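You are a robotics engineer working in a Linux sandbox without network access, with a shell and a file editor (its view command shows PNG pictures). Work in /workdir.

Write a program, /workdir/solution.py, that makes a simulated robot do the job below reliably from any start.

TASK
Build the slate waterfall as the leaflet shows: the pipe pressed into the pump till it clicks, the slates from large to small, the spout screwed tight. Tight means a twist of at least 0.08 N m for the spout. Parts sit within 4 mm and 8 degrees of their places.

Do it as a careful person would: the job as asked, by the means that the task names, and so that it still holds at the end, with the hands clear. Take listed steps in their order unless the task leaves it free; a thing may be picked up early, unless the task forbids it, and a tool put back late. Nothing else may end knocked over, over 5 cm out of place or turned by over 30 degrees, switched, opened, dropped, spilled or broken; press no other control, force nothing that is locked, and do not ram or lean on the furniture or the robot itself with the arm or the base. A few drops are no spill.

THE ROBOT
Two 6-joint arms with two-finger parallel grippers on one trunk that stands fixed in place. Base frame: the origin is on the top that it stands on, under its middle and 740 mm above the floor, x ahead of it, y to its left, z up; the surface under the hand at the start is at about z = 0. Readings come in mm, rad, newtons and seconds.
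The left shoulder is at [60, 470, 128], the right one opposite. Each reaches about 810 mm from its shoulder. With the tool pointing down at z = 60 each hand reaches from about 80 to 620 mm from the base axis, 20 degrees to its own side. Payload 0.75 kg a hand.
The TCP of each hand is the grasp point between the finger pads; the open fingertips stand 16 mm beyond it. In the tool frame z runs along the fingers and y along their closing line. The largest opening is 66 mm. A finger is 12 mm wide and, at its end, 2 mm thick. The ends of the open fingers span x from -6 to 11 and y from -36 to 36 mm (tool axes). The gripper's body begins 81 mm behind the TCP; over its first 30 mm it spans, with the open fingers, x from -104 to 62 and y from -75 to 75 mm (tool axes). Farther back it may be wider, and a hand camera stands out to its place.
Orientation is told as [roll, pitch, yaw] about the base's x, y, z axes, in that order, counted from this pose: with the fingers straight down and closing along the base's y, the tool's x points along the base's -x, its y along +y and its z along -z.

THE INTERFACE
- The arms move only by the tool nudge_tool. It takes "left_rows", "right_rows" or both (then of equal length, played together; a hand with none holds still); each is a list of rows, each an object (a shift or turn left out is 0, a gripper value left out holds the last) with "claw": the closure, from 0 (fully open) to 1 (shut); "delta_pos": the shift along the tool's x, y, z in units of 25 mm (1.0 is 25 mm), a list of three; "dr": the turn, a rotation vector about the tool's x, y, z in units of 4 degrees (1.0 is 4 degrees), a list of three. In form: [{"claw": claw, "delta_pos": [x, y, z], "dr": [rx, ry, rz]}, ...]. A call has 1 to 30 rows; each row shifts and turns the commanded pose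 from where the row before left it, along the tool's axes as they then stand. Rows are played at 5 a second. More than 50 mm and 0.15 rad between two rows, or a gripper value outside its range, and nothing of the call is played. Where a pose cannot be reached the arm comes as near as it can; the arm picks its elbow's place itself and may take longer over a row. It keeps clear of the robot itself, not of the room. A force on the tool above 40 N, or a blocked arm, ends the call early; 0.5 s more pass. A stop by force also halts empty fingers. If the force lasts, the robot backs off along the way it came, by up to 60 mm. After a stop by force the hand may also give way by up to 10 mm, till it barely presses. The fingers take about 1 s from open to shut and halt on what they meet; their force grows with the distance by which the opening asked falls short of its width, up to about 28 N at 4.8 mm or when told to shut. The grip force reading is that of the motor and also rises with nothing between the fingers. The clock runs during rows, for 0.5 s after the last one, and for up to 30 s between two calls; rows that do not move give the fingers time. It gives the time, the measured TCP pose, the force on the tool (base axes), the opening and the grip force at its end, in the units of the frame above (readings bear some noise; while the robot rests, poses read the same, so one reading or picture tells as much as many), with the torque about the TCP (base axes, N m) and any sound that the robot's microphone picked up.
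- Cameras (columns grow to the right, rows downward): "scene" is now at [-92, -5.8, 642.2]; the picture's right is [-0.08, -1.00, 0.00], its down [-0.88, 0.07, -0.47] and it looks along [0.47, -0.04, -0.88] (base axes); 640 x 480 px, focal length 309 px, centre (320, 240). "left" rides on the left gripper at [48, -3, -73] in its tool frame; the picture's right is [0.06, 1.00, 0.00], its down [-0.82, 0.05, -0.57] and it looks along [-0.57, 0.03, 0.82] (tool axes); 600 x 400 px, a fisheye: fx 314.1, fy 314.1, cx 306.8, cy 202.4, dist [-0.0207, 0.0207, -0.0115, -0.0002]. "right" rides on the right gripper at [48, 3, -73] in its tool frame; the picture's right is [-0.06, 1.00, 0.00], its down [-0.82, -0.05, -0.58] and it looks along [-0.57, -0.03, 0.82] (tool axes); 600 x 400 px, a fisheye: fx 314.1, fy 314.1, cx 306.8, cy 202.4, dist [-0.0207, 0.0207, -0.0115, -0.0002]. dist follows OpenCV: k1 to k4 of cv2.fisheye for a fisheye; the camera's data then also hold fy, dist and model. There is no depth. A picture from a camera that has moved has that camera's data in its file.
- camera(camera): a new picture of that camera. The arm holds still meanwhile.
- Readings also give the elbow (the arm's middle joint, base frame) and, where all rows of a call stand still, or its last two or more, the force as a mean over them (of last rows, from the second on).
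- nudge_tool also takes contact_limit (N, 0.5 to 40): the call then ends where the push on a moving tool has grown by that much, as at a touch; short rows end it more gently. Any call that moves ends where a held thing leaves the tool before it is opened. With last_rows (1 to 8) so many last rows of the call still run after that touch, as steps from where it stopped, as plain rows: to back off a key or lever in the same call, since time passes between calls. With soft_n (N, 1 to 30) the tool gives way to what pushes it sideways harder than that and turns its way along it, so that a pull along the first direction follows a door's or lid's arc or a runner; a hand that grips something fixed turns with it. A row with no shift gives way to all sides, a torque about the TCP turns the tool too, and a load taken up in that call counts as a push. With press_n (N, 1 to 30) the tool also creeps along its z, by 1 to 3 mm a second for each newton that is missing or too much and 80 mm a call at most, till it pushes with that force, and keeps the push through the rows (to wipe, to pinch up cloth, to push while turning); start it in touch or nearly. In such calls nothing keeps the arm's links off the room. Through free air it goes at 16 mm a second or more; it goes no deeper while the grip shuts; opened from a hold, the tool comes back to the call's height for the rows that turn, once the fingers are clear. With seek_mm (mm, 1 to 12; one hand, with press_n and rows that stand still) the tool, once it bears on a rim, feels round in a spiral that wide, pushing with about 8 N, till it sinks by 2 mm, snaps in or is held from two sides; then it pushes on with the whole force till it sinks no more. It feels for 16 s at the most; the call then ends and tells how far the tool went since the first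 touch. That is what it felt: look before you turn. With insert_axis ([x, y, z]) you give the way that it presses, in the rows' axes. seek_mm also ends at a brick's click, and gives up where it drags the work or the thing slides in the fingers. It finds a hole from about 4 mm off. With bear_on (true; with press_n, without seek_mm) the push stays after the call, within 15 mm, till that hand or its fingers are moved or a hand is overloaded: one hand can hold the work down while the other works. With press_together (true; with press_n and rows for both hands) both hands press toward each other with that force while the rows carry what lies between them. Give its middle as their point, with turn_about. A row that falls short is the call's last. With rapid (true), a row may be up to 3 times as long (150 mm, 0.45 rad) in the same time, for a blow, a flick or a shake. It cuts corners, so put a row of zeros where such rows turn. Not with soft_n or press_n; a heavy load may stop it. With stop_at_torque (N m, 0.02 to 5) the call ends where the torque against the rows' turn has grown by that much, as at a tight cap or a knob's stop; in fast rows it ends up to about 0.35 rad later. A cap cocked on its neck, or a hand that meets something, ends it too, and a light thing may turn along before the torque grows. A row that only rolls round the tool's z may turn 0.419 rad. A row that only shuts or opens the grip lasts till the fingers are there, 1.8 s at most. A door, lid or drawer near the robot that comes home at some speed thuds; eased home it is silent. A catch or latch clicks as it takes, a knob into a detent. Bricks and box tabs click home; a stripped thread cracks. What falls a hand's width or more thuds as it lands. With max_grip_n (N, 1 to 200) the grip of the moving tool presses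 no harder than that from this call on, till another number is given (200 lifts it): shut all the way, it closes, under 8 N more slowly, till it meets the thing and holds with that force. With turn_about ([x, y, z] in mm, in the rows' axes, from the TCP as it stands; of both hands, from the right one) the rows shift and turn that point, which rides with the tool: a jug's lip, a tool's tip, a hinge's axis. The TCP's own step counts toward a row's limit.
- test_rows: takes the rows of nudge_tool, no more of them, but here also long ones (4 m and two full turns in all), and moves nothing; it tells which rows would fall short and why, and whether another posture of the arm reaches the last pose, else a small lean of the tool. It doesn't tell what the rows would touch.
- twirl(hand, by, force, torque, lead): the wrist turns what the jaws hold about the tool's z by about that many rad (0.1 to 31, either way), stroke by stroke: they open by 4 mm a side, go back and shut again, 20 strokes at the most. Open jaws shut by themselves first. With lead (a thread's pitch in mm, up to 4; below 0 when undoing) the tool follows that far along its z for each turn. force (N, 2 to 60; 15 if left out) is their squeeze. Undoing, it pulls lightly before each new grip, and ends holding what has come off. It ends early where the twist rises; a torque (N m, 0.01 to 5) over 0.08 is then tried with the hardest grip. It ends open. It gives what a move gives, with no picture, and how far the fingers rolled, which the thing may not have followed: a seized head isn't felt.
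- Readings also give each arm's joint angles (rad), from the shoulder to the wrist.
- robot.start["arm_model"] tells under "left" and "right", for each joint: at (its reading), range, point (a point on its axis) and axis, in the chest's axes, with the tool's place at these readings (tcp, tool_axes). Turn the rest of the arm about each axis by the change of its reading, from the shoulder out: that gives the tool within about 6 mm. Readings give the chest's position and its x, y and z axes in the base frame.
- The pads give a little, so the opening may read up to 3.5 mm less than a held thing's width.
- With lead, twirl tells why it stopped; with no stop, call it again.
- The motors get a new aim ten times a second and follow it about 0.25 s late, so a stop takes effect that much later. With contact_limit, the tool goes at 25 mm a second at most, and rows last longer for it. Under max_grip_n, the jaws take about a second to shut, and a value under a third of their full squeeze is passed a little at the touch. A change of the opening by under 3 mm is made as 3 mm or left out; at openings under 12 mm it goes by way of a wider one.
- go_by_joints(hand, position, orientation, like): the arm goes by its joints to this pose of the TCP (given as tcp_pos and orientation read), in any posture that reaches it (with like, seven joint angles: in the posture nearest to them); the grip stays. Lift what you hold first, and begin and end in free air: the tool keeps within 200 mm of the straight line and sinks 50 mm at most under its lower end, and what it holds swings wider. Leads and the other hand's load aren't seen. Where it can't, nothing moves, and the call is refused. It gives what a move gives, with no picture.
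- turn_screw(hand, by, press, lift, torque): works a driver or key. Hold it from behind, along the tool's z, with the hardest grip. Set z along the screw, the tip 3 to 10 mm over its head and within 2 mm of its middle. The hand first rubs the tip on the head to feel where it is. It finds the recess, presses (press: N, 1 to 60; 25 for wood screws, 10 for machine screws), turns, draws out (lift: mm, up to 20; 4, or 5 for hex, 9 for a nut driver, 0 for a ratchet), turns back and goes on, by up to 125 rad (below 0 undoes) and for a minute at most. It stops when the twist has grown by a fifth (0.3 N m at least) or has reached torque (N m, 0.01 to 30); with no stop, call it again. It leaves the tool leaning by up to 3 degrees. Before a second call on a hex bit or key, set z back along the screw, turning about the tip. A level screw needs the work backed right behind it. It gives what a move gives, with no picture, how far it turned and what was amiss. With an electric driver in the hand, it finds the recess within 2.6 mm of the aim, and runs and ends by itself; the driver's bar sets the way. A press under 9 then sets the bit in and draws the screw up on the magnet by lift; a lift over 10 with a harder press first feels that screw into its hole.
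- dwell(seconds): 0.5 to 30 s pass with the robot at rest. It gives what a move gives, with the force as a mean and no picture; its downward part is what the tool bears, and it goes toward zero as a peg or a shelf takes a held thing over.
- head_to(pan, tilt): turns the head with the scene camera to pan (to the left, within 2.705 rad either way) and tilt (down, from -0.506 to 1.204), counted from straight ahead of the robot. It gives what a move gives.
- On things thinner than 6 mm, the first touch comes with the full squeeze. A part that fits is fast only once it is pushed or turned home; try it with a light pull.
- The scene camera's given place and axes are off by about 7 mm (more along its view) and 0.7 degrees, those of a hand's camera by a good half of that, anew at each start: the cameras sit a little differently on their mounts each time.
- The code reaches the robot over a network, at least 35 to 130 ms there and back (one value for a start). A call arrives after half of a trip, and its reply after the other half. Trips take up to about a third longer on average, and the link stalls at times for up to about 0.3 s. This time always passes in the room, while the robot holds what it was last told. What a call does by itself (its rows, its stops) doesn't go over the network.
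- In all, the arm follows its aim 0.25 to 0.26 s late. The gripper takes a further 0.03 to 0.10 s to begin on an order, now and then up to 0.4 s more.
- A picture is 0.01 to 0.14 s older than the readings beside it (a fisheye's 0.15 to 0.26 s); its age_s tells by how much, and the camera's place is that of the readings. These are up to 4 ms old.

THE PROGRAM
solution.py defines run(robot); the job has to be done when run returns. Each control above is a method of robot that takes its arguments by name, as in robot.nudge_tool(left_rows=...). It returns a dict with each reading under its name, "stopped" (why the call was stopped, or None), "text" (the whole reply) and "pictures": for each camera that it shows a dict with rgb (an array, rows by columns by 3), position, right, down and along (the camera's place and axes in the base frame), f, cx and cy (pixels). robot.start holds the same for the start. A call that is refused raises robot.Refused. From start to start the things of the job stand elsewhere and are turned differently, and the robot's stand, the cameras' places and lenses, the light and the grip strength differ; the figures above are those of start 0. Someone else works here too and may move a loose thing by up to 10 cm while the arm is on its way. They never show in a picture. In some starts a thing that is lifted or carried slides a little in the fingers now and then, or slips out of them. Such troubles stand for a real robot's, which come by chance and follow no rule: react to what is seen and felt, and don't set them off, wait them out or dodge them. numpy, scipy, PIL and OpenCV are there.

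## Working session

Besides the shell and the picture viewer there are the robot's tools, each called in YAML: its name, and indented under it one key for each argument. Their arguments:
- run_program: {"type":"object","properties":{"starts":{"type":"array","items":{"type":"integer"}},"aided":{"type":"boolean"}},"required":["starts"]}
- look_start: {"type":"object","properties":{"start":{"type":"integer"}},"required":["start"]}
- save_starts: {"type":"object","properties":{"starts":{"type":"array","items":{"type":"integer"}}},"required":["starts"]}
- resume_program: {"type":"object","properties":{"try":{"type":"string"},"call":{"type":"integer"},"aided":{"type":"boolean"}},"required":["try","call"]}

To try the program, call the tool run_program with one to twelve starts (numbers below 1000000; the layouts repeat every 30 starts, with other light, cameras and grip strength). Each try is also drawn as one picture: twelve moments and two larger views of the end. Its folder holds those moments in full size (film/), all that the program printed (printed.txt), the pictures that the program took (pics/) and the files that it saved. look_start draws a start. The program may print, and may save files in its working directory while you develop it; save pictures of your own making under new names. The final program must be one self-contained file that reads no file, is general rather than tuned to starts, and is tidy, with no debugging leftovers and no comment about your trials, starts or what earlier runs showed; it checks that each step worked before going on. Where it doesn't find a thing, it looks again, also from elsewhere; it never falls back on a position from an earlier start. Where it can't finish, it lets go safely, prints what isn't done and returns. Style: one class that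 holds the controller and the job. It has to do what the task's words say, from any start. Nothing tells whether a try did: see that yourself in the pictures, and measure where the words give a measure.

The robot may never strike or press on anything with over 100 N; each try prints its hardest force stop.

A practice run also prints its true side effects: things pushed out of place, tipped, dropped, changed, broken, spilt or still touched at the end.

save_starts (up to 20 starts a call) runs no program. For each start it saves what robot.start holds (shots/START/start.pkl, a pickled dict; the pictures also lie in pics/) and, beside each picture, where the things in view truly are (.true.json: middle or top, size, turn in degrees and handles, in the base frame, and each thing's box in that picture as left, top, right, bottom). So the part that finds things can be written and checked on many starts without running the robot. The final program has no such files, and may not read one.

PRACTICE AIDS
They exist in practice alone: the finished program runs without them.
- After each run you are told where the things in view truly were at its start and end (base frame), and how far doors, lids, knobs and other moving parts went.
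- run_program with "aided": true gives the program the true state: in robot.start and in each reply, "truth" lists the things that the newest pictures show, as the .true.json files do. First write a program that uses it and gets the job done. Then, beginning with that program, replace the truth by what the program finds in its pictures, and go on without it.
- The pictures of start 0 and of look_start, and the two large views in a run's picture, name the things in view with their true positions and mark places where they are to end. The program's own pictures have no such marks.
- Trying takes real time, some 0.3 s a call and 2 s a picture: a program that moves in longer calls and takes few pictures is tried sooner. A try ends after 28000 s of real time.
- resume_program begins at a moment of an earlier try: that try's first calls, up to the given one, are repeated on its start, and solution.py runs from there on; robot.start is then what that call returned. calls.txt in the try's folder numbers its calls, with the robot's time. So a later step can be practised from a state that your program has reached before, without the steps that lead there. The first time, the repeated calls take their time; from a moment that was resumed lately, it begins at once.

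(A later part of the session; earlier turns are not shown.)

```bash
cd /workdir && ls && wc -l src/*.py dev/*.py && cat src/a_math.py
```

```text
build.sh
dev
lg
pics
runs
shots
solution.py
src
start0
view
   230 src/a_math.py
   209 src/b_edges.py
   128 src/c_parts.py
   108 src/d_find.py
    59 src/e_adjust.py
    97 src/f_space.py
   830 src/g_job.py
    31 dev/base_explore.py
    74 dev/collect.py
    12 dev/exp1.py
    21 dev/exp2.py
    54 dev/exp3.py
    48 dev/fitm.py
    26 dev/fitm2.py
   114 dev/hook.py
    89 dev/kin.py
    13 dev/kin0.py
    38 dev/lib.py
     9 dev/lst.py
    12 dev/mont.py
    57 dev/motion_test.py
    25 dev/ov.py
    48 dev/pnpdeck.py
    13 dev/scan.py
    15 dev/shapes0.py
    12 dev/showlog.py
    19 dev/t1.py
    11 dev/t10.py
    37 dev/t11.py
    31 dev/t12.py
    10 dev/t13.py
    28 dev/t14.py
    18 dev/t15.py
    10 dev/t16.py
    15 dev/t17.py
    27 dev/t18.py
    26 dev/t19.py
    13 dev/t2.py
    21 dev/t20.py
    27 dev/t21.py
    24 dev/t22.py
    16 dev/t3.py
    25 dev/t30.py
    25 dev/t31.py
    20 dev/t32.py
    17 dev/t33.py
     3 dev/t34.py
    14 dev/t35.py
    48 dev/t36.py
    57 dev/t37.py
    11 dev/t4.py
    17 dev/t5.py
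    19 dev/t5b.py
    11 dev/t6.py
     8 dev/t7.py
     9 dev/t8.py
    30 dev/t9.py
  3019 total
"""Builds the slate waterfall: pump, jacket, pipe, deck, cups, slates with spacers, spout."""
import math
from types import SimpleNamespace as Record

import cv2
import numpy as np
from scipy.spatial.transform import Rotation

# ---------------------------------------------------------------- poses and the arms' kinematics
# Lengths are in mm, angles in rad. A pose is a 4 x 4 matrix. Joint vectors leave out the
# dummy joint and count about the same axes on both arms.

HANDS = ("left", "right")
OTHER = {"left": "right", "right": "left"}
UP = np.array([0.0, 0.0, 1.0])
TOOL_DOWN = np.diag([-1.0, 1.0, -1.0])
SHOULDER = {"left": np.array([60.0, 470.0, 128.0]), "right": np.array([60.0, -470.0, 128.0])}
JOINT_SIGN = {"left": np.array([-1, 1, 1, -1, 1, -1]), "right": np.ones(6)}
JOINT_LOW = np.array([-3.054, -1.815, 0.30, -3.054, -1.832, -3.054])
JOINT_HIGH = np.array([3.054, 1.221, 3.106, 3.054, 2.199, 3.054])
JOINT_STIFFNESS = np.array([300.0, 300.0, 300.0, 80.0, 80.0, 80.0])
UPPER_ARM = np.array([59.5, 0.0, 300.0])
FOREARM = 300.0
HAND_LENGTH = 199.8
FULL_OPENING = 66.0


def turn(axis, angle):
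    """Rotation matrix about a base axis (0, 1, 2); an array of angles gives a stack of them."""
    angle = np.asarray(angle, float)
    out = np.zeros(angle.shape + (3, 3))
    i, j = (axis + 1) % 3, (axis + 2) % 3
    out[..., axis, axis] = 1
    out[..., i, i] = out[..., j, j] = np.cos(angle)
    out[..., j, i] = np.sin(angle)
    out[..., i, j] = -out[..., j, i]
    return out


def from_rotvec(vector):
    return Rotation.from_rotvec(vector).as_matrix()


def to_rotvec(matrix):
    return Rotation.from_matrix(matrix).as_rotvec()


def wrap(angle, period=2 * math.pi):
    return (angle + period / 2) % period - period / 2


def norm(vectors):
    return np.linalg.norm(vectors, axis=-1)


def make_pose(position=(0, 0, 0), rotation=np.eye(3)):
    pose = np.eye(4)
    pose[:3, :3], pose[:3, 3] = rotation, position
    return pose


def upright(x, y, z=0.0, yaw=0.0):
    return make_pose((x, y, z), turn(2, yaw))


def inverse(pose):
    return make_pose(-pose[:3, :3].T @ pose[:3, 3], pose[:3, :3].T)


def apply(pose, points):
    return np.asarray(points, float) @ pose[:3, :3].T + pose[:3, 3]


def shifted(pose, step):
    return make_pose(pose[:3, 3] + step, pose[:3, :3])


def yaw_of(pose):
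    return math.atan2(pose[1, 0], pose[0, 0])


def tilt_of(pose):
    return math.acos(min(1.0, abs(pose[2, 2])))


def tool_axes(heading, lean=0.0, roll=0.0):
    """Fingers down, the camera looking toward `heading`; `lean` swings the fingertips that way."""
    return turn(2, heading) @ turn(1, -lean) @ turn(0, roll) @ TOOL_DOWN


def facing(direction):
    """Axes whose z points along `direction`."""
    return turn(2, math.atan2(direction[1], direction[0])) @ turn(1, math.atan2(norm(direction[:2]), direction[2]))


def chain(hand, q):
    """Elbow, wrist, TCP and tool axes for joint angles q (one vector or a stack)."""
    q = np.asarray(q, float)
    upper = turn(2, q[..., 0]) @ turn(1, q[..., 1])
    fore = upper @ turn(1, q[..., 2])
    axes = fore @ turn(2, q[..., 3]) @ turn(1, q[..., 4]) @ turn(2, q[..., 5])
    elbow = SHOULDER[hand] + upper @ UPPER_ARM
    wrist = elbow + FOREARM * fore[..., 2]
    return elbow, wrist, wrist + HAND_LENGTH * axes[..., 2], axes


def forward(hand, q):
    return make_pose(*chain(hand, q)[2:])


def backward(hand, pose, flipped=False):
    """Joint angles with the elbow up that give this pose, or None beyond the reach."""
    wrist = pose[:3, 3] - HAND_LENGTH * pose[:3, 2] - SHOULDER[hand]
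    upper, span = norm(UPPER_ARM), norm(wrist)
    if not 40 < span < upper + FOREARM:
        return None
    slope = math.atan2(norm(wrist[:2]), wrist[2])
    shoulder = slope - math.acos((upper ** 2 + span ** 2 - FOREARM ** 2) / (2 * upper * span))
    shoulder -= math.atan2(UPPER_ARM[0], UPPER_ARM[2])
    fore = slope + math.acos((FOREARM ** 2 + span ** 2 - upper ** 2) / (2 * FOREARM * span))
    waist = math.atan2(wrist[1], wrist[0])
    rest = (turn(2, waist) @ turn(1, fore)).T @ pose[:3, :3]
    roll, bend = math.atan2(rest[1, 2], rest[0, 2]), math.acos(np.clip(rest[2, 2], -1, 1))
    spin = math.atan2(rest[2, 1], -rest[2, 0])
    if flipped:
        roll, bend, spin = wrap(roll + math.pi), -bend, wrap(spin + math.pi)
    return np.array([waist, shoulder, fore - shoulder, roll, bend, spin])


def lead(hand, q, way=0.0):
    """How far the commands have to lead the joints, against the arm's weight and against the friction
    of joints that are to move forward (`way` 1) or backward (-1)."""
    elbow, wrist = (((point - SHOULDER[hand]) * turn(2, q[..., 0])[..., 0]).sum(-1) for point in chain(hand, q)[:2])
    weight, friction = np.zeros_like(q), np.zeros_like(q) + (5.7, 0, 8, 2.5, 2.6, 4)
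    weight[..., 1], weight[..., 2], friction[..., 1] = (110 - wrist) / 19, (elbow - wrist) / 30, np.abs(wrist) / 39
    return (weight + friction * way) / 1000


def thrust(hand, q, point):
    """How far the commands have to lead the joints for each newton with which a point of the tool pushes down."""
    tcp, axes = chain(hand, np.vstack([q, q + 1e-5 * np.eye(6)]))[2:]
    heights = (tcp + axes @ point)[:, 2]
    return (heights[0] - heights[1:]) / 1e-5 / 1000 / JOINT_STIFFNESS


def way_of(change):
    return np.clip(change / 1.2e-3, -1, 1)


# An arm's calibration: joint offsets, the camera's shift and turn on its mount, the base's shift
# and tilt, and the sag of shoulder and elbow at full stretch. These are their expected sizes.
CALIBRATION_SPREAD = np.r_[np.radians([1.0, 0.6, 0.6, 2.5, 2.0, 2.5]), [3.5] * 3, np.radians([0.4] * 3),
                           [2.5, 2.5, 1.5], np.radians([0.12, 0.12]), np.radians([0.3, 0.3])]


def joint_errors(q, calibration):
    errors = np.zeros_like(q) + calibration[:6]
    fore = np.sin(q[..., 1] + q[..., 2])
    errors[..., 1] += calibration[17] * (np.sin(q[..., 1] + 0.2) + fore) / 2
    errors[..., 2] += calibration[18] * fore
    return errors


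def base_error(hand, calibration):
    tilt = turn(0, calibration[15]) @ turn(1, calibration[16])
    return make_pose(SHOULDER[hand] - tilt @ SHOULDER[hand] + calibration[12:15], tilt)


def true_tool(hand, q, calibration):
    """Where the TCP and the tool axes truly are when the motors read q."""
    base = base_error(hand, calibration)
    tcp, axes = chain(hand, q + joint_errors(q, calibration))[2:]
    return apply(base, tcp), base[:3, :3] @ axes


def true_mount(mount, calibration):
    return make_pose(mount[:3, 3] + calibration[6:9], from_rotvec(calibration[9:12]) @ mount[:3, :3])


# ---------------------------------------------------------------- cameras

def project(lens, points):
    """Pixels of points given in the camera's frame."""
    x, y, z = np.moveaxis(points, -1, 0)
    if lens.dist is None:
        scale = 1 / np.maximum(z, 1e-3)
    else:
        radius = np.hypot(x, y) + 1e-9
        angle = np.minimum(np.arctan2(radius, z), 1.45)
        scale = angle * np.polyval(np.r_[lens.dist[::-1], 1], angle ** 2) / radius
    return np.stack([lens.cx + lens.fx * scale * x, lens.cy + lens.fy * scale * y], -1)


def pixels(view, points):
    return project(view.lens, (np.asarray(points, float) - view.pose[:3, 3]) @ view.pose[:3, :3])


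def sample(image, uv):
    """Interpolated values of an image at pixels uv (any shape), zero outside of it."""
    flat = np.asarray(uv, np.float32).reshape(-1, 2)
    padded = np.zeros((-(-max(len(flat), 1) // 512) * 512, 2), np.float32)
    padded[:len(flat)] = flat
    values = cv2.remap(image, padded.reshape(-1, 512, 2), None, cv2.INTER_LINEAR)
    return values.reshape((-1,) + image.shape[2:])[:len(flat)].reshape(uv.shape[:-1] + image.shape[2:])


def blur(image, sigma):
    return cv2.GaussianBlur(image, (0, 0), sigma)


def tones(rgb):
    """Log brightness, redness and blueness."""
    red, green, blue = np.moveaxis(np.log(rgb.astype(np.float32) + 12), -1, 0)
    return np.stack([(red + green + blue) / 3, red - green, blue - green], -1)


def make_view(picture):
    lens = Record(fx=picture["f"], fy=picture.get("fy", picture["f"]), cx=picture["cx"], cy=picture["cy"],
                  dist=np.array(picture["dist"]) if picture.get("dist") is not None else None)
    axes = from_rotvec(to_rotvec(np.array([picture["right"], picture["down"], picture["along"]]).T))
    rgb = blur(np.asarray(picture["rgb"], np.float32), 0.7)
    free = np.zeros(rgb.shape[:2], np.float32)
    free[3:-3, 3:-3] = 1
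    if lens.dist is not None:
        rows, columns = np.indices(free.shape)
        free[np.hypot(columns - lens.cx, rows - lens.cy) > 1.02 * lens.fx] = 0
    return Record(lens=lens, pose=make_pose(picture["position"], axes), rgb=rgb, tones=tones(rgb), free=free,
                  hand=None, q=None, fields={})
```

```bash
cd /workdir && cat src/c_parts.py
```

```text
# ---------------------------------------------------------------- the kit
# A part's frame has its origin under its middle and x along its length.

def level(outline, z):
    return np.c_[outline, np.broadcast_to(z, len(outline))]


def make_shape(size, colour, patch, edges, profile=(), middle=None, tint=None, matt=True, shade=(-2, 2), details=(),
               leafy=False):
    """`colour` is the part's redness and blueness beside the table's, and `shade` the range of its brightness.
    `patch` holds points of that colour; the fringe round the part holds points that lack it.
    `details` are edges that show only from close by."""
    outline = circle(size[0] + 16, count=12) if profile else loop(rectangle(size[0] + 14, size[1] + 14), 0)[::4, :2]
    return Record(size=size, colours=np.float32(colour).reshape(-1, 2), shade=shade, patch=patch, edges=np.vstack(edges),
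                  fringe=level(outline, patch[:, 2].mean()), profile=profile, round=bool(profile), matt=matt,
                  middle=size[2] if middle is None else middle, tint=None if tint is None else np.array(tint),
                  details=details, leafy=leafy)


def frame_points(length, width, z):
    return loop(rectangle(length, width), z)[::3, :3]


def make_slate(length, width, colour):
    patch = level(np.vstack([oval(length * share, width * share)[::6] for share in (0.5, 0.8)]), 10)
    return make_shape((length, width, 10), colour, patch,
                      [loop(oval(length - 1.5, width - 1), 9.5, rough=0.8), hole(circle(13.6), 9.3)], shade=(-1.1, 0.6))


def make_pipe(lowest, foot):
    """The pipe as it shows above the height `lowest`."""
    joints = np.linspace(lowest, 146, 5)
    return make_shape((12, 12, 158), (0.23, -0.53), level(np.zeros((12, 2)), np.linspace(65, 150, 12)),
                      [loop(circle(7), 157.7, rough=0.4), *foot], middle=150, matt=False,
                      profile=[(6, low, 6, high) for low, high in zip(joints, joints[1:])] + [(4, 149, 4, 157)])


def make_leaflet():
    """Its origin is the middle of the sheet's foot; the sheet leans back toward x."""
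    edges = loop(rectangle(303, 426) + (151.5, 0), 0, rough=2.5)
    edges[:, :12] = (edges[:, :12].reshape(-1, 4, 3) @ LEAFLET_TILT.T * [[1], [1], [1], [0]]).reshape(-1, 12)
    patch, fringe = ((frame_points(303 + extra, 426 + extra, 0) + (151.5, 0, 0)) @ LEAFLET_TILT.T for extra in (-14, 40))
    shape = make_shape((100, 100, 263), (-0.18, 0.23), patch, [edges], middle=0, shade=(0.25, 2))
    shape.fringe = fringe
    return shape


LEAFLET_TILT = turn(1, math.radians(-60))
LEAFLET_CORNERS = np.array([(x, y, z) for x, z in ((8, 15), (152, 263), (152, 0)) for y in (-215, 215)])
SLATES = ("largest slate", "large slate", "middle slate", "small slate", "smallest slate")
SLATE_COLOURS = ((-0.26, 0.32), (-0.14, 0.34), (-0.28, 0.22), (-0.2, 0.26), (-0.24, 0.32))
CUP_HOLES = ((78, 46), (-78, -46))
DECK_DOTS = [(x, y) for x in range(-90, 91, 20) for y in range(-60, 61, 20)
             if norm(np.array([(0, 0), *CUP_HOLES]) - (x, y)).min() > 25]
SHAPES = {
    "leaflet": make_leaflet(),
    "basin": make_shape((220, 160, 56), (-0.7, 0.28), frame_points(205, 145, 50),
                        [box_edges(220, 160, 56), hole(rectangle(210, 150), 56)], tint=(-1, 0.6, 0.4)),
    "pump": make_shape((40, 32, 34), (-0.18, 0.23), frame_points(30, 22, 34),
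                       [box_edges(40, 32, 34), hole(circle(12), 34)], shade=(-1.6, 0.3)),
    "jacket": make_shape((58, 50, 26), (-0.76, 0.6), frame_points(50, 42, 26),
                         [box_edges(58, 50, 26), hole(rectangle(42, 34), 26)]),
    "pipe": make_pipe(30, []),
    "held pipe": make_pipe(1, [loop(circle(11.5), 0, -1)]),
    "stand": make_shape((44, 44, 30), (-0.16, 0.14), frame_points(32, 32, 30), [box_edges(44, 44, 30)], matt=False),
    "deck": make_shape((208, 148, 21), (-0.16, 0.14), np.vstack([frame_points(90, 70, 6), frame_points(192, 132, 6)]),
                       [loop(rectangle(208, 148), 6), loop(circle(27.2), 21.2), hole(circle(13.3), 21.4),
                        *(hole(circle(35, centre), 6) for centre in CUP_HOLES)], middle=6, shade=(-0.4, 0.9),
                       details=[hole(circle(4, dot), 6)[::3] for dot in DECK_DOTS]),
    "cup": make_shape((38, 38, 66), (-0.58, -0.8), level(circle(14, count=12), 52),
                      [loop(circle(38), 38), hole(circle(34.5), 38), loop(circle(28), 0, -1, rough=0.5)],
                      [(14, 0, 17, 25), (19, 29, 19, 37)], middle=37, matt=False, leafy=True),
    "spacer": make_shape((24, 24, 14), [(0.36, -0.22), (0.24, -0.45)], np.vstack([level(circle(19, count=8), z) for z in (8, 14)]),
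                         [loop(circle(23.8), 14), hole(circle(14.4), 14), loop(circle(24), 0, -1, rough=0.7)],
                         [(12, 0, 12, 14)]),
    "spout": make_shape((25, 25, 29), (0.14, -0.55), level(circle(16, count=12), 13),
                        [loop(circle(14), 29), hole(circle(7.5), 29), loop(circle(25), 11.5, rough=0.4),
                         loop(circle(25), 0, -1, rough=0.7)], [(12.5, 0, 12.5, 11.5)], middle=20, matt=False),
    **{name: make_slate(124 - 18 * rank, 56 - 4 * rank, SLATE_COLOURS[rank]) for rank, name in enumerate(SLATES)},
}


KIT = {"basin": 1, "pump": 1, "jacket": 1, "pipe": 1, "deck": 1, "cup": 2, "spacer": 4, "spout": 1,
       **{name: 1 for name in SLATES}}


def make_step(kind, z, entry, guide, xy=(0, 0), yaw=0):
    """A part's place in the basin's frame, the height at which it meets its guide, and that guide."""
    return Record(kind=kind, place=upright(*xy, z, math.radians(yaw)), entry=entry, guide=guide)


PIPE_FOOT = 26
PIPE_TOP = PIPE_FOOT + 158
STEPS = [make_step("pump", 6, 12, "basin"), make_step("jacket", 12, 40, "pump"), make_step("pipe", PIPE_FOOT, 40, "pump"),
         make_step("deck", 46, PIPE_TOP, "pipe"), *(make_step("cup", 23, 52, "deck", xy) for xy in CUP_HOLES),
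         *(step for rank, yaw in enumerate((0, 60, 120, 20, 90)) for step in (
             make_step(SLATES[rank], 67 + 24 * rank, PIPE_TOP, "pipe", yaw=yaw),
             make_step("spacer" if rank < 4 else "spout", 77 + 24 * rank, PIPE_TOP, "pipe")))]


def make_hold(tip, depth, widths, squeeze=200, leans=(24, 30, 38, 18, 10, 0, -12, -24)):
    """How a part is gripped: the fingertips' height above its foot, how far up the pads its axis crosses
    them, its width for each heading of the hand (degrees from its length), the force, and the hand's leans."""
    return Record(tip=tip, depth=depth, widths=widths, squeeze=squeeze, leans=leans)


HOLDS = {"pump": make_hold(14, 9, {0: 32, 90: 40}), "jacket": make_hold(7, 9, {0: 50}, squeeze=9),
         "pipe": make_hold(122, 12, {0: 12}, leans=(0, 10, 18, 24, 30, -12)),
         "stud": make_hold(149.5, 3, {0: 8}),
         "deck": make_hold(9, 6, {heading: 28 for heading in range(0, 180, 15)}, leans=(41,)),
         "cup": make_hold(31, 3.5, {0: 38}, squeeze=12), "spacer": make_hold(2.5, 6, {0: 24}),
         "spout": make_hold(3, 4.5, {0: 25}),
         **{name: make_hold(1.5, 4.5, {0: SHAPES[name].size[1]}) for name in SLATES}}


def make_grip(kind, heading, lean):
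    """One way to hold a part; its pose is the tool's in the part's frame."""
    hold, slant = HOLDS[kind], math.radians(lean)
    axes = tool_axes(math.radians(heading), slant)
    height = hold.tip + hold.depth * math.cos(slant) + max(5.5 * math.sin(slant), -3.5 * math.sin(slant))
    return Record(pose=make_pose(height * UP - axes @ (2.5, 0, 16 - hold.depth), axes), lean=lean,
                  width=hold.widths[heading], opening=min(hold.widths[heading] + 16, FULL_OPENING))


def stances(kind, pose):
    """The poses in which a part looks the same."""
    count = 24 if SHAPES[kind].round else 2
    return [pose @ upright(0, 0, 0, 2 * math.pi * k / count) for k in range(count)]
```

```bash
cd /workdir && sed -n 1,300p src/g_job.py
```

```text
# ---------------------------------------------------------------- the job
# Trouble that a step can recover from is raised as a RuntimeError.

PARKED = {hand: backward(hand, make_pose((115, side * 665, 300), tool_axes(side * 1.3)))
          for hand, side in zip(HANDS, (1, -1))}
SCENE_PANS = (-0.4, 0.05, 0.5)
CLUTTER_HEIGHT = 70
TRAVEL_HEIGHT = 100
CALIBRATION_VIEWS = ((0, 60, 330), (0, 85, 300), (-60, 65, 300), (60, 65, 300), (0, 42, 280), (-115, 70, 280),
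                     (115, 70, 280), (-85, 45, 260), (85, 45, 260), (30, 40, 380), (-30, 40, 380), (0, 70, 400),
                     (0, 35, 450), (-40, 50, 330), (40, 50, 330), (160, 65, 280))
ENTRY_OFFSETS = level(np.vstack([np.zeros((2, 2)), circle(2.4, count=6)[[0, 3, 1, 4, 2, 5]]]), 0)
SLIPS = [upright(x, 0, 8 + z) @ make_pose(rotation=turn(1, swing)) @ upright(0, 0, -8) for x, z, swing in (
    (0, 0, 0), (0, 0, 0.12), (0, 0, -0.12), (0, 0, 0.26), (0, 0, -0.26), (5, 0, 0), (-5, 0, 0),
    (0, 5, 0), (0, -4, 0))]


class Builder:
    """Drives the two arms and builds the waterfall."""

    def __init__(self, robot):
        self.robot = robot
        self.random = np.random.default_rng(0)
        self.arms = {hand: Record(calibration=np.zeros(len(CALIBRATION_SPREAD)), sightings=[], held=None, parked=False)
                     for hand in HANDS}
        self.note(robot.start)
        for hand, arm in self.arms.items():
            arm.aim = arm.q
            arm.mount = inverse(forward(hand, arm.q)) @ make_view(robot.start["pictures"][hand]).pose
        self.leaflets, self.hints, self.refuted, self.loose, self.built = [], [], [], [], []
        self.basin = self.sighted_by = self.overview = None

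    # ------------------------------------------------------------ readings and moves

    def note(self, reply):
        for hand, arm in self.arms.items():
            axes = Rotation.from_euler("xyz", reply[f"{hand}_orientation"]).as_matrix() @ TOOL_DOWN
            coarse = np.delete(reply[f"{hand}_joint angles"], 2) * JOINT_SIGN[hand]
            fine = backward(hand, make_pose(reply[f"{hand}_tcp_pos"], axes))
            arm.q = fine if fine is not None and np.abs(fine - coarse).max() < 0.01 else coarse
            arm.opening, arm.force = reply[f"{hand}_grip_width"], np.array(reply[f"{hand}_contact_force"])
        return reply

    def tool(self, hand):
        return make_pose(*true_tool(hand, self.arms[hand].q, self.arms[hand].calibration))

    def joints_for(self, hand, pose):
        """The motor readings that truly put the tool at this pose, or None if the arm can't take it."""
        calibration = self.arms[hand].calibration
        q = backward(hand, inverse(base_error(hand, calibration)) @ pose)
        if q is None:
            return None
        q = q - joint_errors(q - calibration[:6], calibration)
        return q if self.allowed(q) else None

    @staticmethod
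    def allowed(q):
        return bool(((q > JOINT_LOW + 0.05) & (q < JOINT_HIGH - 0.05)).all() and (q[..., 4] > 0.22).all())

    def play(self, hand, path, **options):
        """Sends the arm through a list of joint vectors, one for each row."""
        arm = self.arms[hand]
        poses = [forward(hand, q) for q in [arm.aim, *path]]
        rows = [{"delta_pos": (step[:3, 3] / 25).tolist(), "dr": (to_rotvec(step[:3, :3]) / math.radians(4)).tolist()}
                for step in (inverse(before) @ after for before, after in zip(poses, poses[1:]))]
        arm.parked = False
        for first in range(0, len(rows), 30):
            reply = self.note(self.robot.nudge_tool(**{f"{hand}_rows": rows[first:first + 30]}, **options))
            if reply["stopped"]:
                arm.aim = arm.q
                raise RuntimeError(f"the {hand} arm was stopped: {reply['stopped']}")
        arm.aim = path[-1]
        return reply

    def sweep(self, hand, corners, pace=1.0):
        """Moves smoothly through joint vectors, straight from one to the next, and comes to rest."""
        corners = np.array([self.arms[hand].q, *corners])
        fine = np.vstack([corners[:1], *(np.linspace(a, b, 12)[1:] for a, b in zip(corners, corners[1:]))])
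        tcp, axes = chain(hand, fine)[2:]
        effort = np.maximum(norm(np.diff(tcp, axis=0)) / 33, norm(to_rotvec(axes[1:] @ axes[:-1].transpose(0, 2, 1))) / 0.1)
        along = np.r_[0, np.cumsum(effort + 1e-6)] / pace
        speeds = np.minimum(1, 0.35 * np.arange(1, math.ceil(along[-1]) + 4))
        speeds = np.minimum(speeds, speeds[::-1])
        marks = np.r_[0, np.cumsum(speeds) / speeds.sum()] * along[-1]
        path = np.stack([np.interp(marks, along, joint) for joint in fine.T], 1)
        aims = path[1:] + lead(hand, path[1:], way_of(np.diff(path, axis=0)))
        self.play(hand, [*aims, aims[-1]])

    def rezero(self, hand):
        """Sets the commanded pose anew, since rows only tell steps from it."""
        aim = self.arms[hand].aim
        pose = forward(hand, aim)
        orientation = Rotation.from_matrix(pose[:3, :3] @ TOOL_DOWN).as_euler("xyz")
        try:
            self.note(self.robot.go_by_joints(hand=hand, position=pose[:3, 3].tolist(), orientation=orientation.tolist(),
                                              like=np.insert(aim * JOINT_SIGN[hand], 2, 0).tolist()))
        except self.robot.Refused as refusal:
            raise RuntimeError(f"the {hand} arm can't stay there: {refusal}") from None

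    def set_opening(self, hand, opening, **options):
        row = {"claw": float(np.clip(1 - opening / FULL_OPENING, 0, 1))}
        self.note(self.robot.nudge_tool(**{f"{hand}_rows": [row, row]}, **options))

    def slide(self, hand, pose, pace=0.7):
        """Moves the tool along a straight line."""
        start = self.tool(hand)
        swivel = to_rotvec(pose[:3, :3] @ start[:3, :3].T)
        count = int(norm(pose[:3, 3] - start[:3, 3]) // 15) + 1
        path = [self.joints_for(hand, make_pose(start[:3, 3] + share * (pose - start)[:3, 3],
                                                from_rotvec(share * swivel) @ start[:3, :3]))
                for share in np.arange(1, count + 1) / count]
        if any(q is None for q in path):
            raise RuntimeError(f"the {hand} arm can't reach along its line")
        self.sweep(hand, path, pace)

    def steer(self, hand, pose, point=(0, 0, 0)):
        """One small, exact step toward a pose; tells by how much `point` of the tool has missed its place.
        What each joint lacks trims its lead for further steps the same way."""
        arm, goal = self.arms[hand], self.joints_for(hand, pose)
        if goal is None:
            raise RuntimeError(f"the {hand} arm can't reach its goal")
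        way = way_of(goal - arm.q)
        shares = np.array([1 + way, 1 - way]) / 2
        self.play(hand, [goal + lead(hand, goal, way) + (shares * arm.trim).sum(0)])
        arm.trim += 0.35 * shares * np.clip(goal - arm.q, -0.008, 0.008)
        return apply(self.tool(hand), point) - apply(pose, point)

    def begin_steering(self, hand):
        self.rezero(hand)
        self.arms[hand].trim = np.zeros((2, 6))

    # ------------------------------------------------------------ free space

    def obstacles(self, without=()):
        things = [thing for thing in [*self.leaflets, *self.loose, *self.built] if not any(thing is x for x in without)]
        return FIXTURES + [box for thing in things for box in boxes_of(thing, any(thing is x for x in self.loose))]

    def clearance(self, hand, path, boxes, balls, floor=-100.0):
        """For each joint vector, how far the arm keeps from the boxes and above the floor."""
        path = np.atleast_2d(path)
        centres, radii = arm_balls(hand, path + joint_errors(path, self.arms[hand].calibration), balls)
        return np.minimum(gaps(centres, radii, boxes), centres[..., 2] - radii - floor).min(1)

    def balls(self, hand):
        arm = self.arms[hand]
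        return np.vstack([hand_balls(arm.opening)] + ([balls_of(arm.held.kind, arm.held.pose)] if arm.held else []))

    def route(self, hand, goal):
        """Joint vectors to pass on the way to the goal, well clear of everything; None if there is no such way."""
        start, boxes, balls = self.arms[hand].q, self.obstacles(), self.balls(hand)
        ends = self.clearance(hand, [start, goal], boxes, balls, CLUTTER_HEIGHT)
        if ends[1] < 8:
            return None
        for attempt in range(80):
            middles = [start + (goal - start) * share for share in ([], [0.5], [0.15, 0.85])[min(attempt, 2 - attempt % 2)]]
            lift = self.random.uniform(0, 0.6) * np.array([0, -1, 0, 0, 0.6, 0])
            corners = np.array([start, *(q + lift + self.random.normal(size=6) * attempt / 250 for q in middles), goal])
            if not self.allowed(corners[1:]):
                continue
            path = np.vstack([np.linspace(a, b, int(np.abs(b - a).max() / 0.05) + 3) for a, b in zip(corners, corners[1:])])
            along = np.r_[0, np.cumsum(norm(np.diff(chain(hand, path)[2], axis=0)))]
            needed = np.minimum(np.minimum(ends[0] - 3 + 0.15 * along, ends[1] - 3 + 0.15 * (along[-1] - along)), 28)
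            if (self.clearance(hand, path, boxes, balls, CLUTTER_HEIGHT) >= needed).all():
                return corners[1:]
        return None

    def travel(self, hand, goal):
        """Takes the arm to these joint angles, the other one being parked. Tells whether there was a way."""
        if goal is None:
            return False
        corners = self.route(hand, goal)
        if corners is None:
            return False
        if goal is not PARKED[hand]:
            self.park(OTHER[hand])
        self.sweep(hand, corners, 0.85 if self.arms[hand].held else 1.0)
        if np.abs(self.arms[hand].q - goal).max() > 0.05:
            self.rezero(hand)
        return True

    def park(self, hand):
        if not self.arms[hand].parked:
            if not self.travel(hand, PARKED[hand]):
                raise RuntimeError(f"the {hand} arm finds no way to its rest")
            self.arms[hand].parked = True

    # ------------------------------------------------------------ pictures

    def picture(self, hand):
        arm = self.arms[hand]
        self.note(self.robot.dwell(seconds=0.5))
        view = make_view(self.robot.camera(camera=hand)["pictures"][hand])
        fine = backward(hand, view.pose @ inverse(arm.mount))
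        arm.q = fine if fine is not None and np.abs(fine - arm.q).max() < 0.01 else arm.q
        view.hand, view.q, view.mount = hand, arm.q, arm.mount
        view.pose = true_mount(arm.mount, arm.calibration)
        for side in (1, -1):
            hide(view, (FINGER_CORNERS + (0, arm.opening / 2, 0)) * (1, side, 1), 3 if arm.sightings else 15)
        view.pose = self.tool(hand) @ view.pose
        hide_robot(view, self.arms)
        return view

    def look(self, hand, point, options):
        """A picture of a point from the first of the options (azimuth from the arm's own direction and
        elevation in degrees, distance) that the arm can take; None if it can take none."""
        arm = self.arms[hand]
        eye = true_mount(arm.mount, arm.calibration)[:3, 3]
        outward = math.atan2(*(point - SHOULDER[hand])[1::-1])
        for azimuth, elevation, distance in options:
            heading, slope = outward + math.radians(azimuth), math.radians(elevation)
            axes = tool_axes(heading, math.radians(65) - slope)
            sight = turn(2, heading) @ (math.cos(slope), 0, -math.sin(slope))
            q = self.joints_for(hand, make_pose(point - distance * sight - axes @ eye, axes))
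            if q is not None and self.clearance(hand, q, self.obstacles(), self.balls(hand), CLUTTER_HEIGHT)[0] > 22 \
                    and self.travel(hand, q):
                if arm.held is None and arm.opening < FULL_OPENING - 4:
                    self.set_opening(hand, FULL_OPENING)
                return self.picture(hand)
        return None

    def look_down(self, hand, point, distance):
        options = [(azimuth, elevation, distance + extra) for elevation in (70, 60, 80, 50, 42) for extra in (0, 50, 110)
                   for azimuth in (0, 50, -50, 100, -100, 150, -150)]
        return self.look(hand, point, options)

    def look_aslant(self, hand, point, distance, side):
        return self.look(hand, point, [(side * azimuth, elevation, distance + extra) for extra in (0, 40, 90)
                                       for elevation in (50, 42, 60, 35) for azimuth in (45, 65, 30, 90, 15, 120)])

    def screens(self, thing):
        return self.obstacles(without=[thing])[len(FIXTURES):]

    # ------------------------------------------------------------ finding things

    def survey(self):
        """Takes stock of the table with the scene camera."""
        for hand in HANDS:
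            self.park(hand)
        views = []
        for pan in SCENE_PANS:
            self.note(self.robot.head_to(pan=pan, tilt=1.0))
            self.note(self.robot.dwell(seconds=0.5))
            views.append(make_view(self.robot.camera(camera="scene")["pictures"]["scene"]))
            hide_robot(views[-1], self.arms)
        self.overview = views[1]
        if not self.leaflets:
            for hint in sorted(gather(views, "leaflet", [(430, -1100), (620, 600)]), key=lambda hint: -hint.score):
                if hint.score > 0.3 and all(apart(hint, other) > 400 for other in self.leaflets):
                    self.leaflets.append(hint)
        self.add_hints(views, [kind for kind in KIT if self.wanted(kind)])

    def wanted(self, kind):
        return KIT[kind] - sum(thing.kind == kind for thing in self.built)

    def add_hints(self, views, kinds, corners=TABLE):
        for view in views:
            for leaflet in self.leaflets:
                hide(view, apply(leaflet.pose, LEAFLET_CORNERS), 1)
        for kind in kinds:
            for hint in gather(views, kind, corners):
                if all(old.kind != kind or apart(hint, old) > 20 or hint.score > old.score + 0.1 for old in self.refuted):
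                    self.hints.append(hint)
        self.sort_hints()

    def sort_hints(self):
        """Takes the best hints that don't contradict each other for the loose things."""
        self.loose = []
        for hint in sorted(self.hints, key=lambda hint: -hint.score):
            if hint.score > 0.45 and sum(thing.kind == hint.kind for thing in self.loose) < self.wanted(hint.kind) \
                    and not any(overlap(hint, thing) for thing in self.loose + self.built):
                self.loose.append(hint)

    def forget(self, thing, kinds=KIT):
        self.hints = [hint for hint in self.hints if hint.kind not in kinds or apart(hint, thing) > 20]
        self.sort_hints()

    def nearer_hand(self, point):
        return min(HANDS, key=lambda hand: norm(point[:2] - SHOULDER[hand][:2]))

    def find(self, kind):
        """A loose thing of this kind, confirmed from close by. Looks again, and from elsewhere, as needed."""
        searches = self.searches(kind)
        while True:
            things = [thing for thing in self.loose if thing.kind == kind]
            if things:
                thing = max(things, key=lambda thing: thing.score)
                if self.confirm(self.nearer_hand(thing.pose[:3, 3]), thing):
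                    return thing
            elif not next(searches, False):
                raise RuntimeError(f"no {kind} was found")

    def searches(self, kind):
        """Each turn of this generator looks for hints in one more way."""
        self.survey()
        yield True
        basin = self.built[0].pose[:3, 3] if self.built else np.array([300, 0, 0])
        beyond = (basin[0] + 130, basin[1] * 1.2)
        for x, y in [beyond, (130, 660), (230, 470), (230, -470), (380, 620), (400, 330), (150, 220), (150, -220),
```

```bash
cd /workdir && sed -n 300,555p src/g_job.py
```

```text
        for x, y in [beyond, (130, 660), (230, 470), (230, -470), (380, 620), (400, 330), (150, 220), (150, -220),
                     (400, -250), (600, -250), (400, 0), (600, 330), (420, -500), (100, 0), (130, -640)]:
            point = np.array([min(x, 560), y, 0.0])
            self.calibrate(self.nearer_hand(point))
            view = self.look_down(self.nearer_hand(point), point, 290)
            if view:
                self.add_hints([view], [kind], np.clip([point[:2] - 220, point[:2] + 220], *TABLE))
                yield True

    def confirm(self, hand, thing):
        """Looks at a thing from above and corrects its pose. If it isn't there, what is there is noted instead."""
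        self.calibrate(hand)
        shape = SHAPES[thing.kind]
        point, distance = apply(thing.pose, 0.6 * shape.size[2] * UP), 180 + 0.5 * max(shape.size)
        view = self.look_aslant(hand, point, distance, 1) if thing.kind == "pipe" else self.look_down(hand, point, distance)
        if view is None:
            raise RuntimeError(f"the {hand} hand can't get a view of the {thing.kind}")
        if self.recognise(view, thing, 22, 88):
            thing.view = view
            for other in self.loose:
                if other is not thing and apart(other, thing) < 220:
                    self.recognise(view, other, 16, 12)
            return True
        self.refuted.append(thing)
        self.forget(thing, [thing.kind])
        self.add_hints([view], [kind for kind in KIT if self.wanted(kind)],
                       np.clip([thing.pose[:2, 3] - 140, thing.pose[:2, 3] + 140], *TABLE))
        return False

    def recognise(self, view, thing, reach, turns):
        shape = SHAPES[thing.kind]
        pose = search(view, shape, thing.pose, reach, (0,) if shape.round else np.radians(np.arange(-turns, turns + 1, 4)))
        result = fit([view], shape, pose, slide_spread(shape), screens=self.screens(thing))
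        score = rate(view, thing.kind, result, likeness(beside_table(view), shape))
        if score > 0.5:
            thing.pose, thing.score = result.pose, 1 + score
        return score > 0.5

    # ------------------------------------------------------------ calibration and the work in progress

    def sight_basin(self, view, pose, reach):
        """The best fit of the basin near this pose, in a view whose own pose is in doubt."""
        shape, results = SHAPES["basin"], []
        for share in (-0.045, -0.015, 0.015, 0.045):
            start = shifted(pose, share * (pose[:3, 3] - view.pose[:3, 3]))
            start = search(view, shape, start, reach, np.radians(np.arange(-6, 7, 2)), True)
            results.append(fit([view], shape, start, [30, 30, 15, 0.05, 0.05, 0.1], (6, 4, 3, 2, 2), self.screens(self.basin)))
        return max(results, key=lambda result: result.support)

    def repose(self, view):
        """Gives a hand's view the pose that follows from the calibration as it now stands."""
        arm = self.arms[view.hand]
        view.pose = make_pose(*true_tool(view.hand, view.q, arm.calibration)) @ true_mount(arm.mount, arm.calibration)

    def calibrate(self, hand):
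        """Finds the errors of an arm's joints and of its camera's mount from views of the basin, once."""
        arm = self.arms[hand]
        if arm.sightings:
            return
        site, views, sightings = make_site(self.basin.pose, 1.5 if self.sighted_by else 15), [], []
        arm.calibration[:] = 0
        for option in CALIBRATION_VIEWS:
            view = self.look(hand, apply(upright(*site.place), 30 * UP), [option]) if len(views) < 9 else None
            result = view and self.sight_basin(view, upright(*site.place), 30 if len(views) > 1 else 60)
            if result and result.support > 0.62 and result.seen > 0.4:
                views.append(view)
                sightings.append(make_sighting(result.matches[0], site))
                adjust(sightings, arm.calibration)
        for index, view in enumerate(views):
            self.repose(view)
            result = fit([view], SHAPES["basin"], upright(*site.place), [5, 5, 5, 0.02, 0.02, 0.02], (4, 3, 2, 2), self.screens(self.basin))
            if result.support > 0.62:
                sightings[index] = make_sighting(result.matches[0], site)
        while len(sightings) >= 6:
            errors = adjust(sightings, arm.calibration)
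            if max(errors) < 0.7:
                arm.sightings = sightings
                if self.sighted_by is None:
                    self.move_work(upright(*site.place))
                return
            del sightings[np.argmax(errors)]
        arm.calibration[:] = 0
        self.basin.lost = True
        raise RuntimeError(f"the {hand} hand's views of the basin don't agree")

    def move_work(self, pose):
        """Gives the basin a new pose, and all that is built in it."""
        change = pose @ inverse(self.basin.pose)
        for thing in self.built:
            thing.pose = change @ thing.pose

    def part(self, kind):
        return next((thing for thing in self.built if thing.kind == kind), None)

    def inspect(self, hand):
        """Two views of the work from different sides. They update the basin, the calibration and the pipe."""
        self.calibrate(hand)
        arm, shape, pipe = self.arms[hand], SHAPES["basin"], self.part("pipe")
        point, distance = (apply(self.basin.pose, 130 * UP), 215) if pipe else (apply(self.basin.pose, 35 * UP), 210)
        views = []
        for side in (1, -1):
            view = self.look_aslant(hand, point, distance, side)
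            if view is None:
                raise RuntimeError(f"the {hand} hand can't get a view of the basin")
            views.append(view)
        pose = search(views[0], shape, self.basin.pose, 12, np.radians([-2, -1, 0, 1, 2]))
        self.move_work(fit(views, shape, pose, slide_spread(shape), screens=self.screens(self.basin)).pose)
        site = make_site(self.basin.pose)
        results = [fit([view], shape, self.basin.pose, [2, 2, 2, 0.01, 0.01, 0.01], screens=self.screens(self.basin))
                   for view in views]
        if min(result.support for result in results) < 0.55:
            raise RuntimeError("the basin isn't where it was")
        arm.sightings += [make_sighting(result.matches[0], site) for result in results]
        adjust(arm.sightings, arm.calibration)
        self.move_work(upright(*site.place))
        for view in views:
            self.repose(view)
        self.sighted_by = hand
        for thing in self.built[1:]:
            if thing is self.built[-1] or thing.kind in ("pipe", "deck") or thing.kind == "pump" and not pipe:
                self.measure(views, thing)
        return views

    def measure(self, views, thing):
        """Fits a built part; its support tells whether it was found."""
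        shape = SHAPES[thing.kind]
        spread = [3, 3, 3, 0.02, 0.02, 0 if shape.round else 0.08]
        result = fit(views, shape, thing.pose, spread, (6, 4, 3, 2, 2), self.screens(thing))
        thing.support = result.support
        if result.support > 0.45:
            thing.pose = result.pose

    # ------------------------------------------------------------ choosing a grip

    def access(self, hand, kind, pose, grip, top, boxes):
        """The cost of coming straight down from height `top` to a part at `pose`; infinite if that can't be done."""
        tool = pose @ grip.pose
        path = [self.joints_for(hand, shifted(tool, rise * UP)) for rise in np.linspace(-3, top - pose[2, 3], 4)]
        if any(q is None for q in path):
            return math.inf
        path = np.array(path)
        gap = self.clearance(hand, path, boxes, hand_balls(grip.opening)).min()
        above = self.clearance(hand, path[-1], boxes, balls_of(kind, inverse(grip.pose)))[0]
        if gap < 2 or above < 12:
            return math.inf
        strain = max(0, 0.9 - path[:, 2].min()) * 3 + max(0, 0.55 - path[:, 4].min()) * 4 + abs(path[0, 5]) * 0.15
        return 8 / gap + strain + abs(path[0, 3]) * 0.3

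    def best_pick(self, hand, thing, grip):
        """The cheapest (cost, stance) for taking a loose thing with this grip."""
        boxes, options = self.obstacles(without=[thing]), []
        for pose in stances(thing.kind, thing.pose):
            cost = self.access(hand, thing.kind, pose, grip, TRAVEL_HEIGHT, boxes)
            options.append((cost + self.crowding(thing, pose, grip), pose))
        return min(options, key=lambda option: option[0])

    def crowding(self, thing, pose, grip):
        """A cost for things of any kind that show where the fingers would come down."""
        view = getattr(thing, "view", None)
        if view is None or HOLDS[thing.kind].tip > 60 or thing.kind == "deck":
            return 0.0
        if not hasattr(view, "clutter"):
            view.clutter = clutter(view)
        spots = np.array([(x, side * (grip.opening / 2 + y), 10) for x in (-8, 2, 12) for y in (0, 6, 12) for side in (1, -1)])
        return 10 * sample(view.clutter, pixels(view, apply(pose @ grip.pose, spots) * (1, 1, 0) + 5 * UP)).mean()

    def best_place(self, hand, step, grip):
        """The cheapest (cost, stance) for setting a part in its place with this grip."""
        if step.kind == "spout" and grip.lean != 0:
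            return math.inf, None
        below = [thing for thing in self.built if thing.kind not in ("basin", "pipe", "cup")]
        boxes = self.obstacles(without=below + ([self.part("pipe")] if step.kind == "spout" else []))
        return min(((self.access(hand, step.kind, pose, grip, self.hover_height(step), boxes), pose)
                    for pose in stances(step.kind, self.goal(step))), key=lambda option: option[0])

    @staticmethod
    def hover_height(step):
        return max(step.entry + 28, TRAVEL_HEIGHT + 20 * (step.kind == "cup"))

    def goal(self, step):
        """Where a part is to end: over the middle of its guide, and turned with the basin."""
        base = self.part("deck").pose if step.guide == "deck" else self.basin.pose
        goal = upright(*base[:2, 3], 0, yaw_of(base)) @ step.place
        if step.guide == "pump":
            pump = self.part("pump").pose
            goal = upright(*apply(pump, 34 * UP)[:2], goal[2, 3], yaw_of(pump))
        return self.on_pipe(goal) if step.guide == "pipe" else goal

    def on_pipe(self, pose):
        """The pose, shifted sideways onto the pipe's axis."""
        pipe = self.part("pipe").pose
        along = np.clip((pose[2, 3] + 5 - pipe[2, 3]) / pipe[2, 2], 0, 158)
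        return make_pose(np.r_[apply(pipe, along * UP)[:2], pose[2, 3]], pose[:3, :3])

    @staticmethod
    def grips(kind):
        hold = HOLDS[kind]
        return [make_grip(kind, heading, lean) for heading in hold.widths for lean in hold.leans]

    def cheapest(self, kind, pick, place):
        """The best hand and grip, given what the pick and the placing cost with each; None if none will do."""
        best = None
        for hand in HANDS:
            for grip in self.grips(kind):
                bias = abs(grip.lean - HOLDS[kind].leans[0]) / 40 + 0.3 * (hand != self.sighted_by)
                pick_cost, start = pick(hand, grip)
                if pick_cost + bias < (best.cost if best else math.inf):
                    place_cost, end = place(hand, grip)
                    if pick_cost + place_cost + bias < (best.cost if best else math.inf):
                        best = Record(cost=pick_cost + place_cost + bias, hand=hand, grip=grip, start=start, end=end)
        return best

    def plan_direct(self, thing, step):
        return self.cheapest(thing.kind, lambda hand, grip: self.best_pick(hand, thing, grip),
                             lambda hand, grip: self.best_place(hand, step, grip))

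    def plan_relay(self, thing, step):
        """A move to a free spot on the table from which the thing can be taken to its place."""
        shape, boxes = SHAPES[thing.kind], self.obstacles(without=[thing])
        radius = math.hypot(*shape.size[:2]) / 2
        spots = table_grid(25, [(75, -325), (450, 326)])
        room = gaps(spots + 12 * UP, radius, boxes + [make_box(self.basin.pose, SHAPES["basin"].size)])
        reach = np.max([norm(spots[:, :2] - SHOULDER[hand][:2]) for hand in HANDS], axis=0)
        merit = np.where(room > 20, np.minimum(room, 70) - 0.3 * reach, -math.inf)
        best = None
        for _ in range(6):
            spot = spots[merit.argmax()]
            if merit.max() == -math.inf:
                break
            merit[norm(spots - spot) < 70] = -math.inf
            for yaw in (0,) if shape.round else np.radians([0, 45, 90, 135]):
                there = Record(kind=thing.kind, pose=upright(*spot, yaw))
                first = self.cheapest(thing.kind, lambda hand, grip: self.best_pick(hand, thing, grip),
                                      lambda hand, grip: self.best_pick(hand, there, grip))
                second = first and self.plan_direct(there, step)
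                if second and (best is None or first.cost + second.cost < best.cost):
                    best, best.cost = first, first.cost + second.cost
            if best and best.cost < 6:
                break
        return best

    # ------------------------------------------------------------ handling

    def pick(self, thing, plan):
        hand, grip, shape = plan.hand, plan.grip, SHAPES[thing.kind]
        arm, stance = self.arms[hand], inverse(thing.pose) @ plan.start
        if not self.travel(hand, self.joints_for(hand, shifted(plan.start @ grip.pose, (TRAVEL_HEIGHT - plan.start[2, 3]) * UP))):
            raise RuntimeError(f"the {hand} arm finds no way to the {thing.kind}")
        self.slide(hand, shifted(plan.start @ grip.pose, 52 * UP))
        self.begin_steering(hand)
        view = self.picture(hand)
        wobble = 0.02 * (thing.kind == "pipe")
        spread = [3, 3, 1.5, wobble, wobble, 0 if shape.round else 0.05]
        result = fit([thing.view, view], shape, thing.pose, spread, (6, 4, 3, 2, 2), self.screens(thing))
        if result.matches[1].agree.sum() < 0.35 * len(result.matches[1].agree):
            raise RuntimeError(f"the {thing.kind} isn't where it was")
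```

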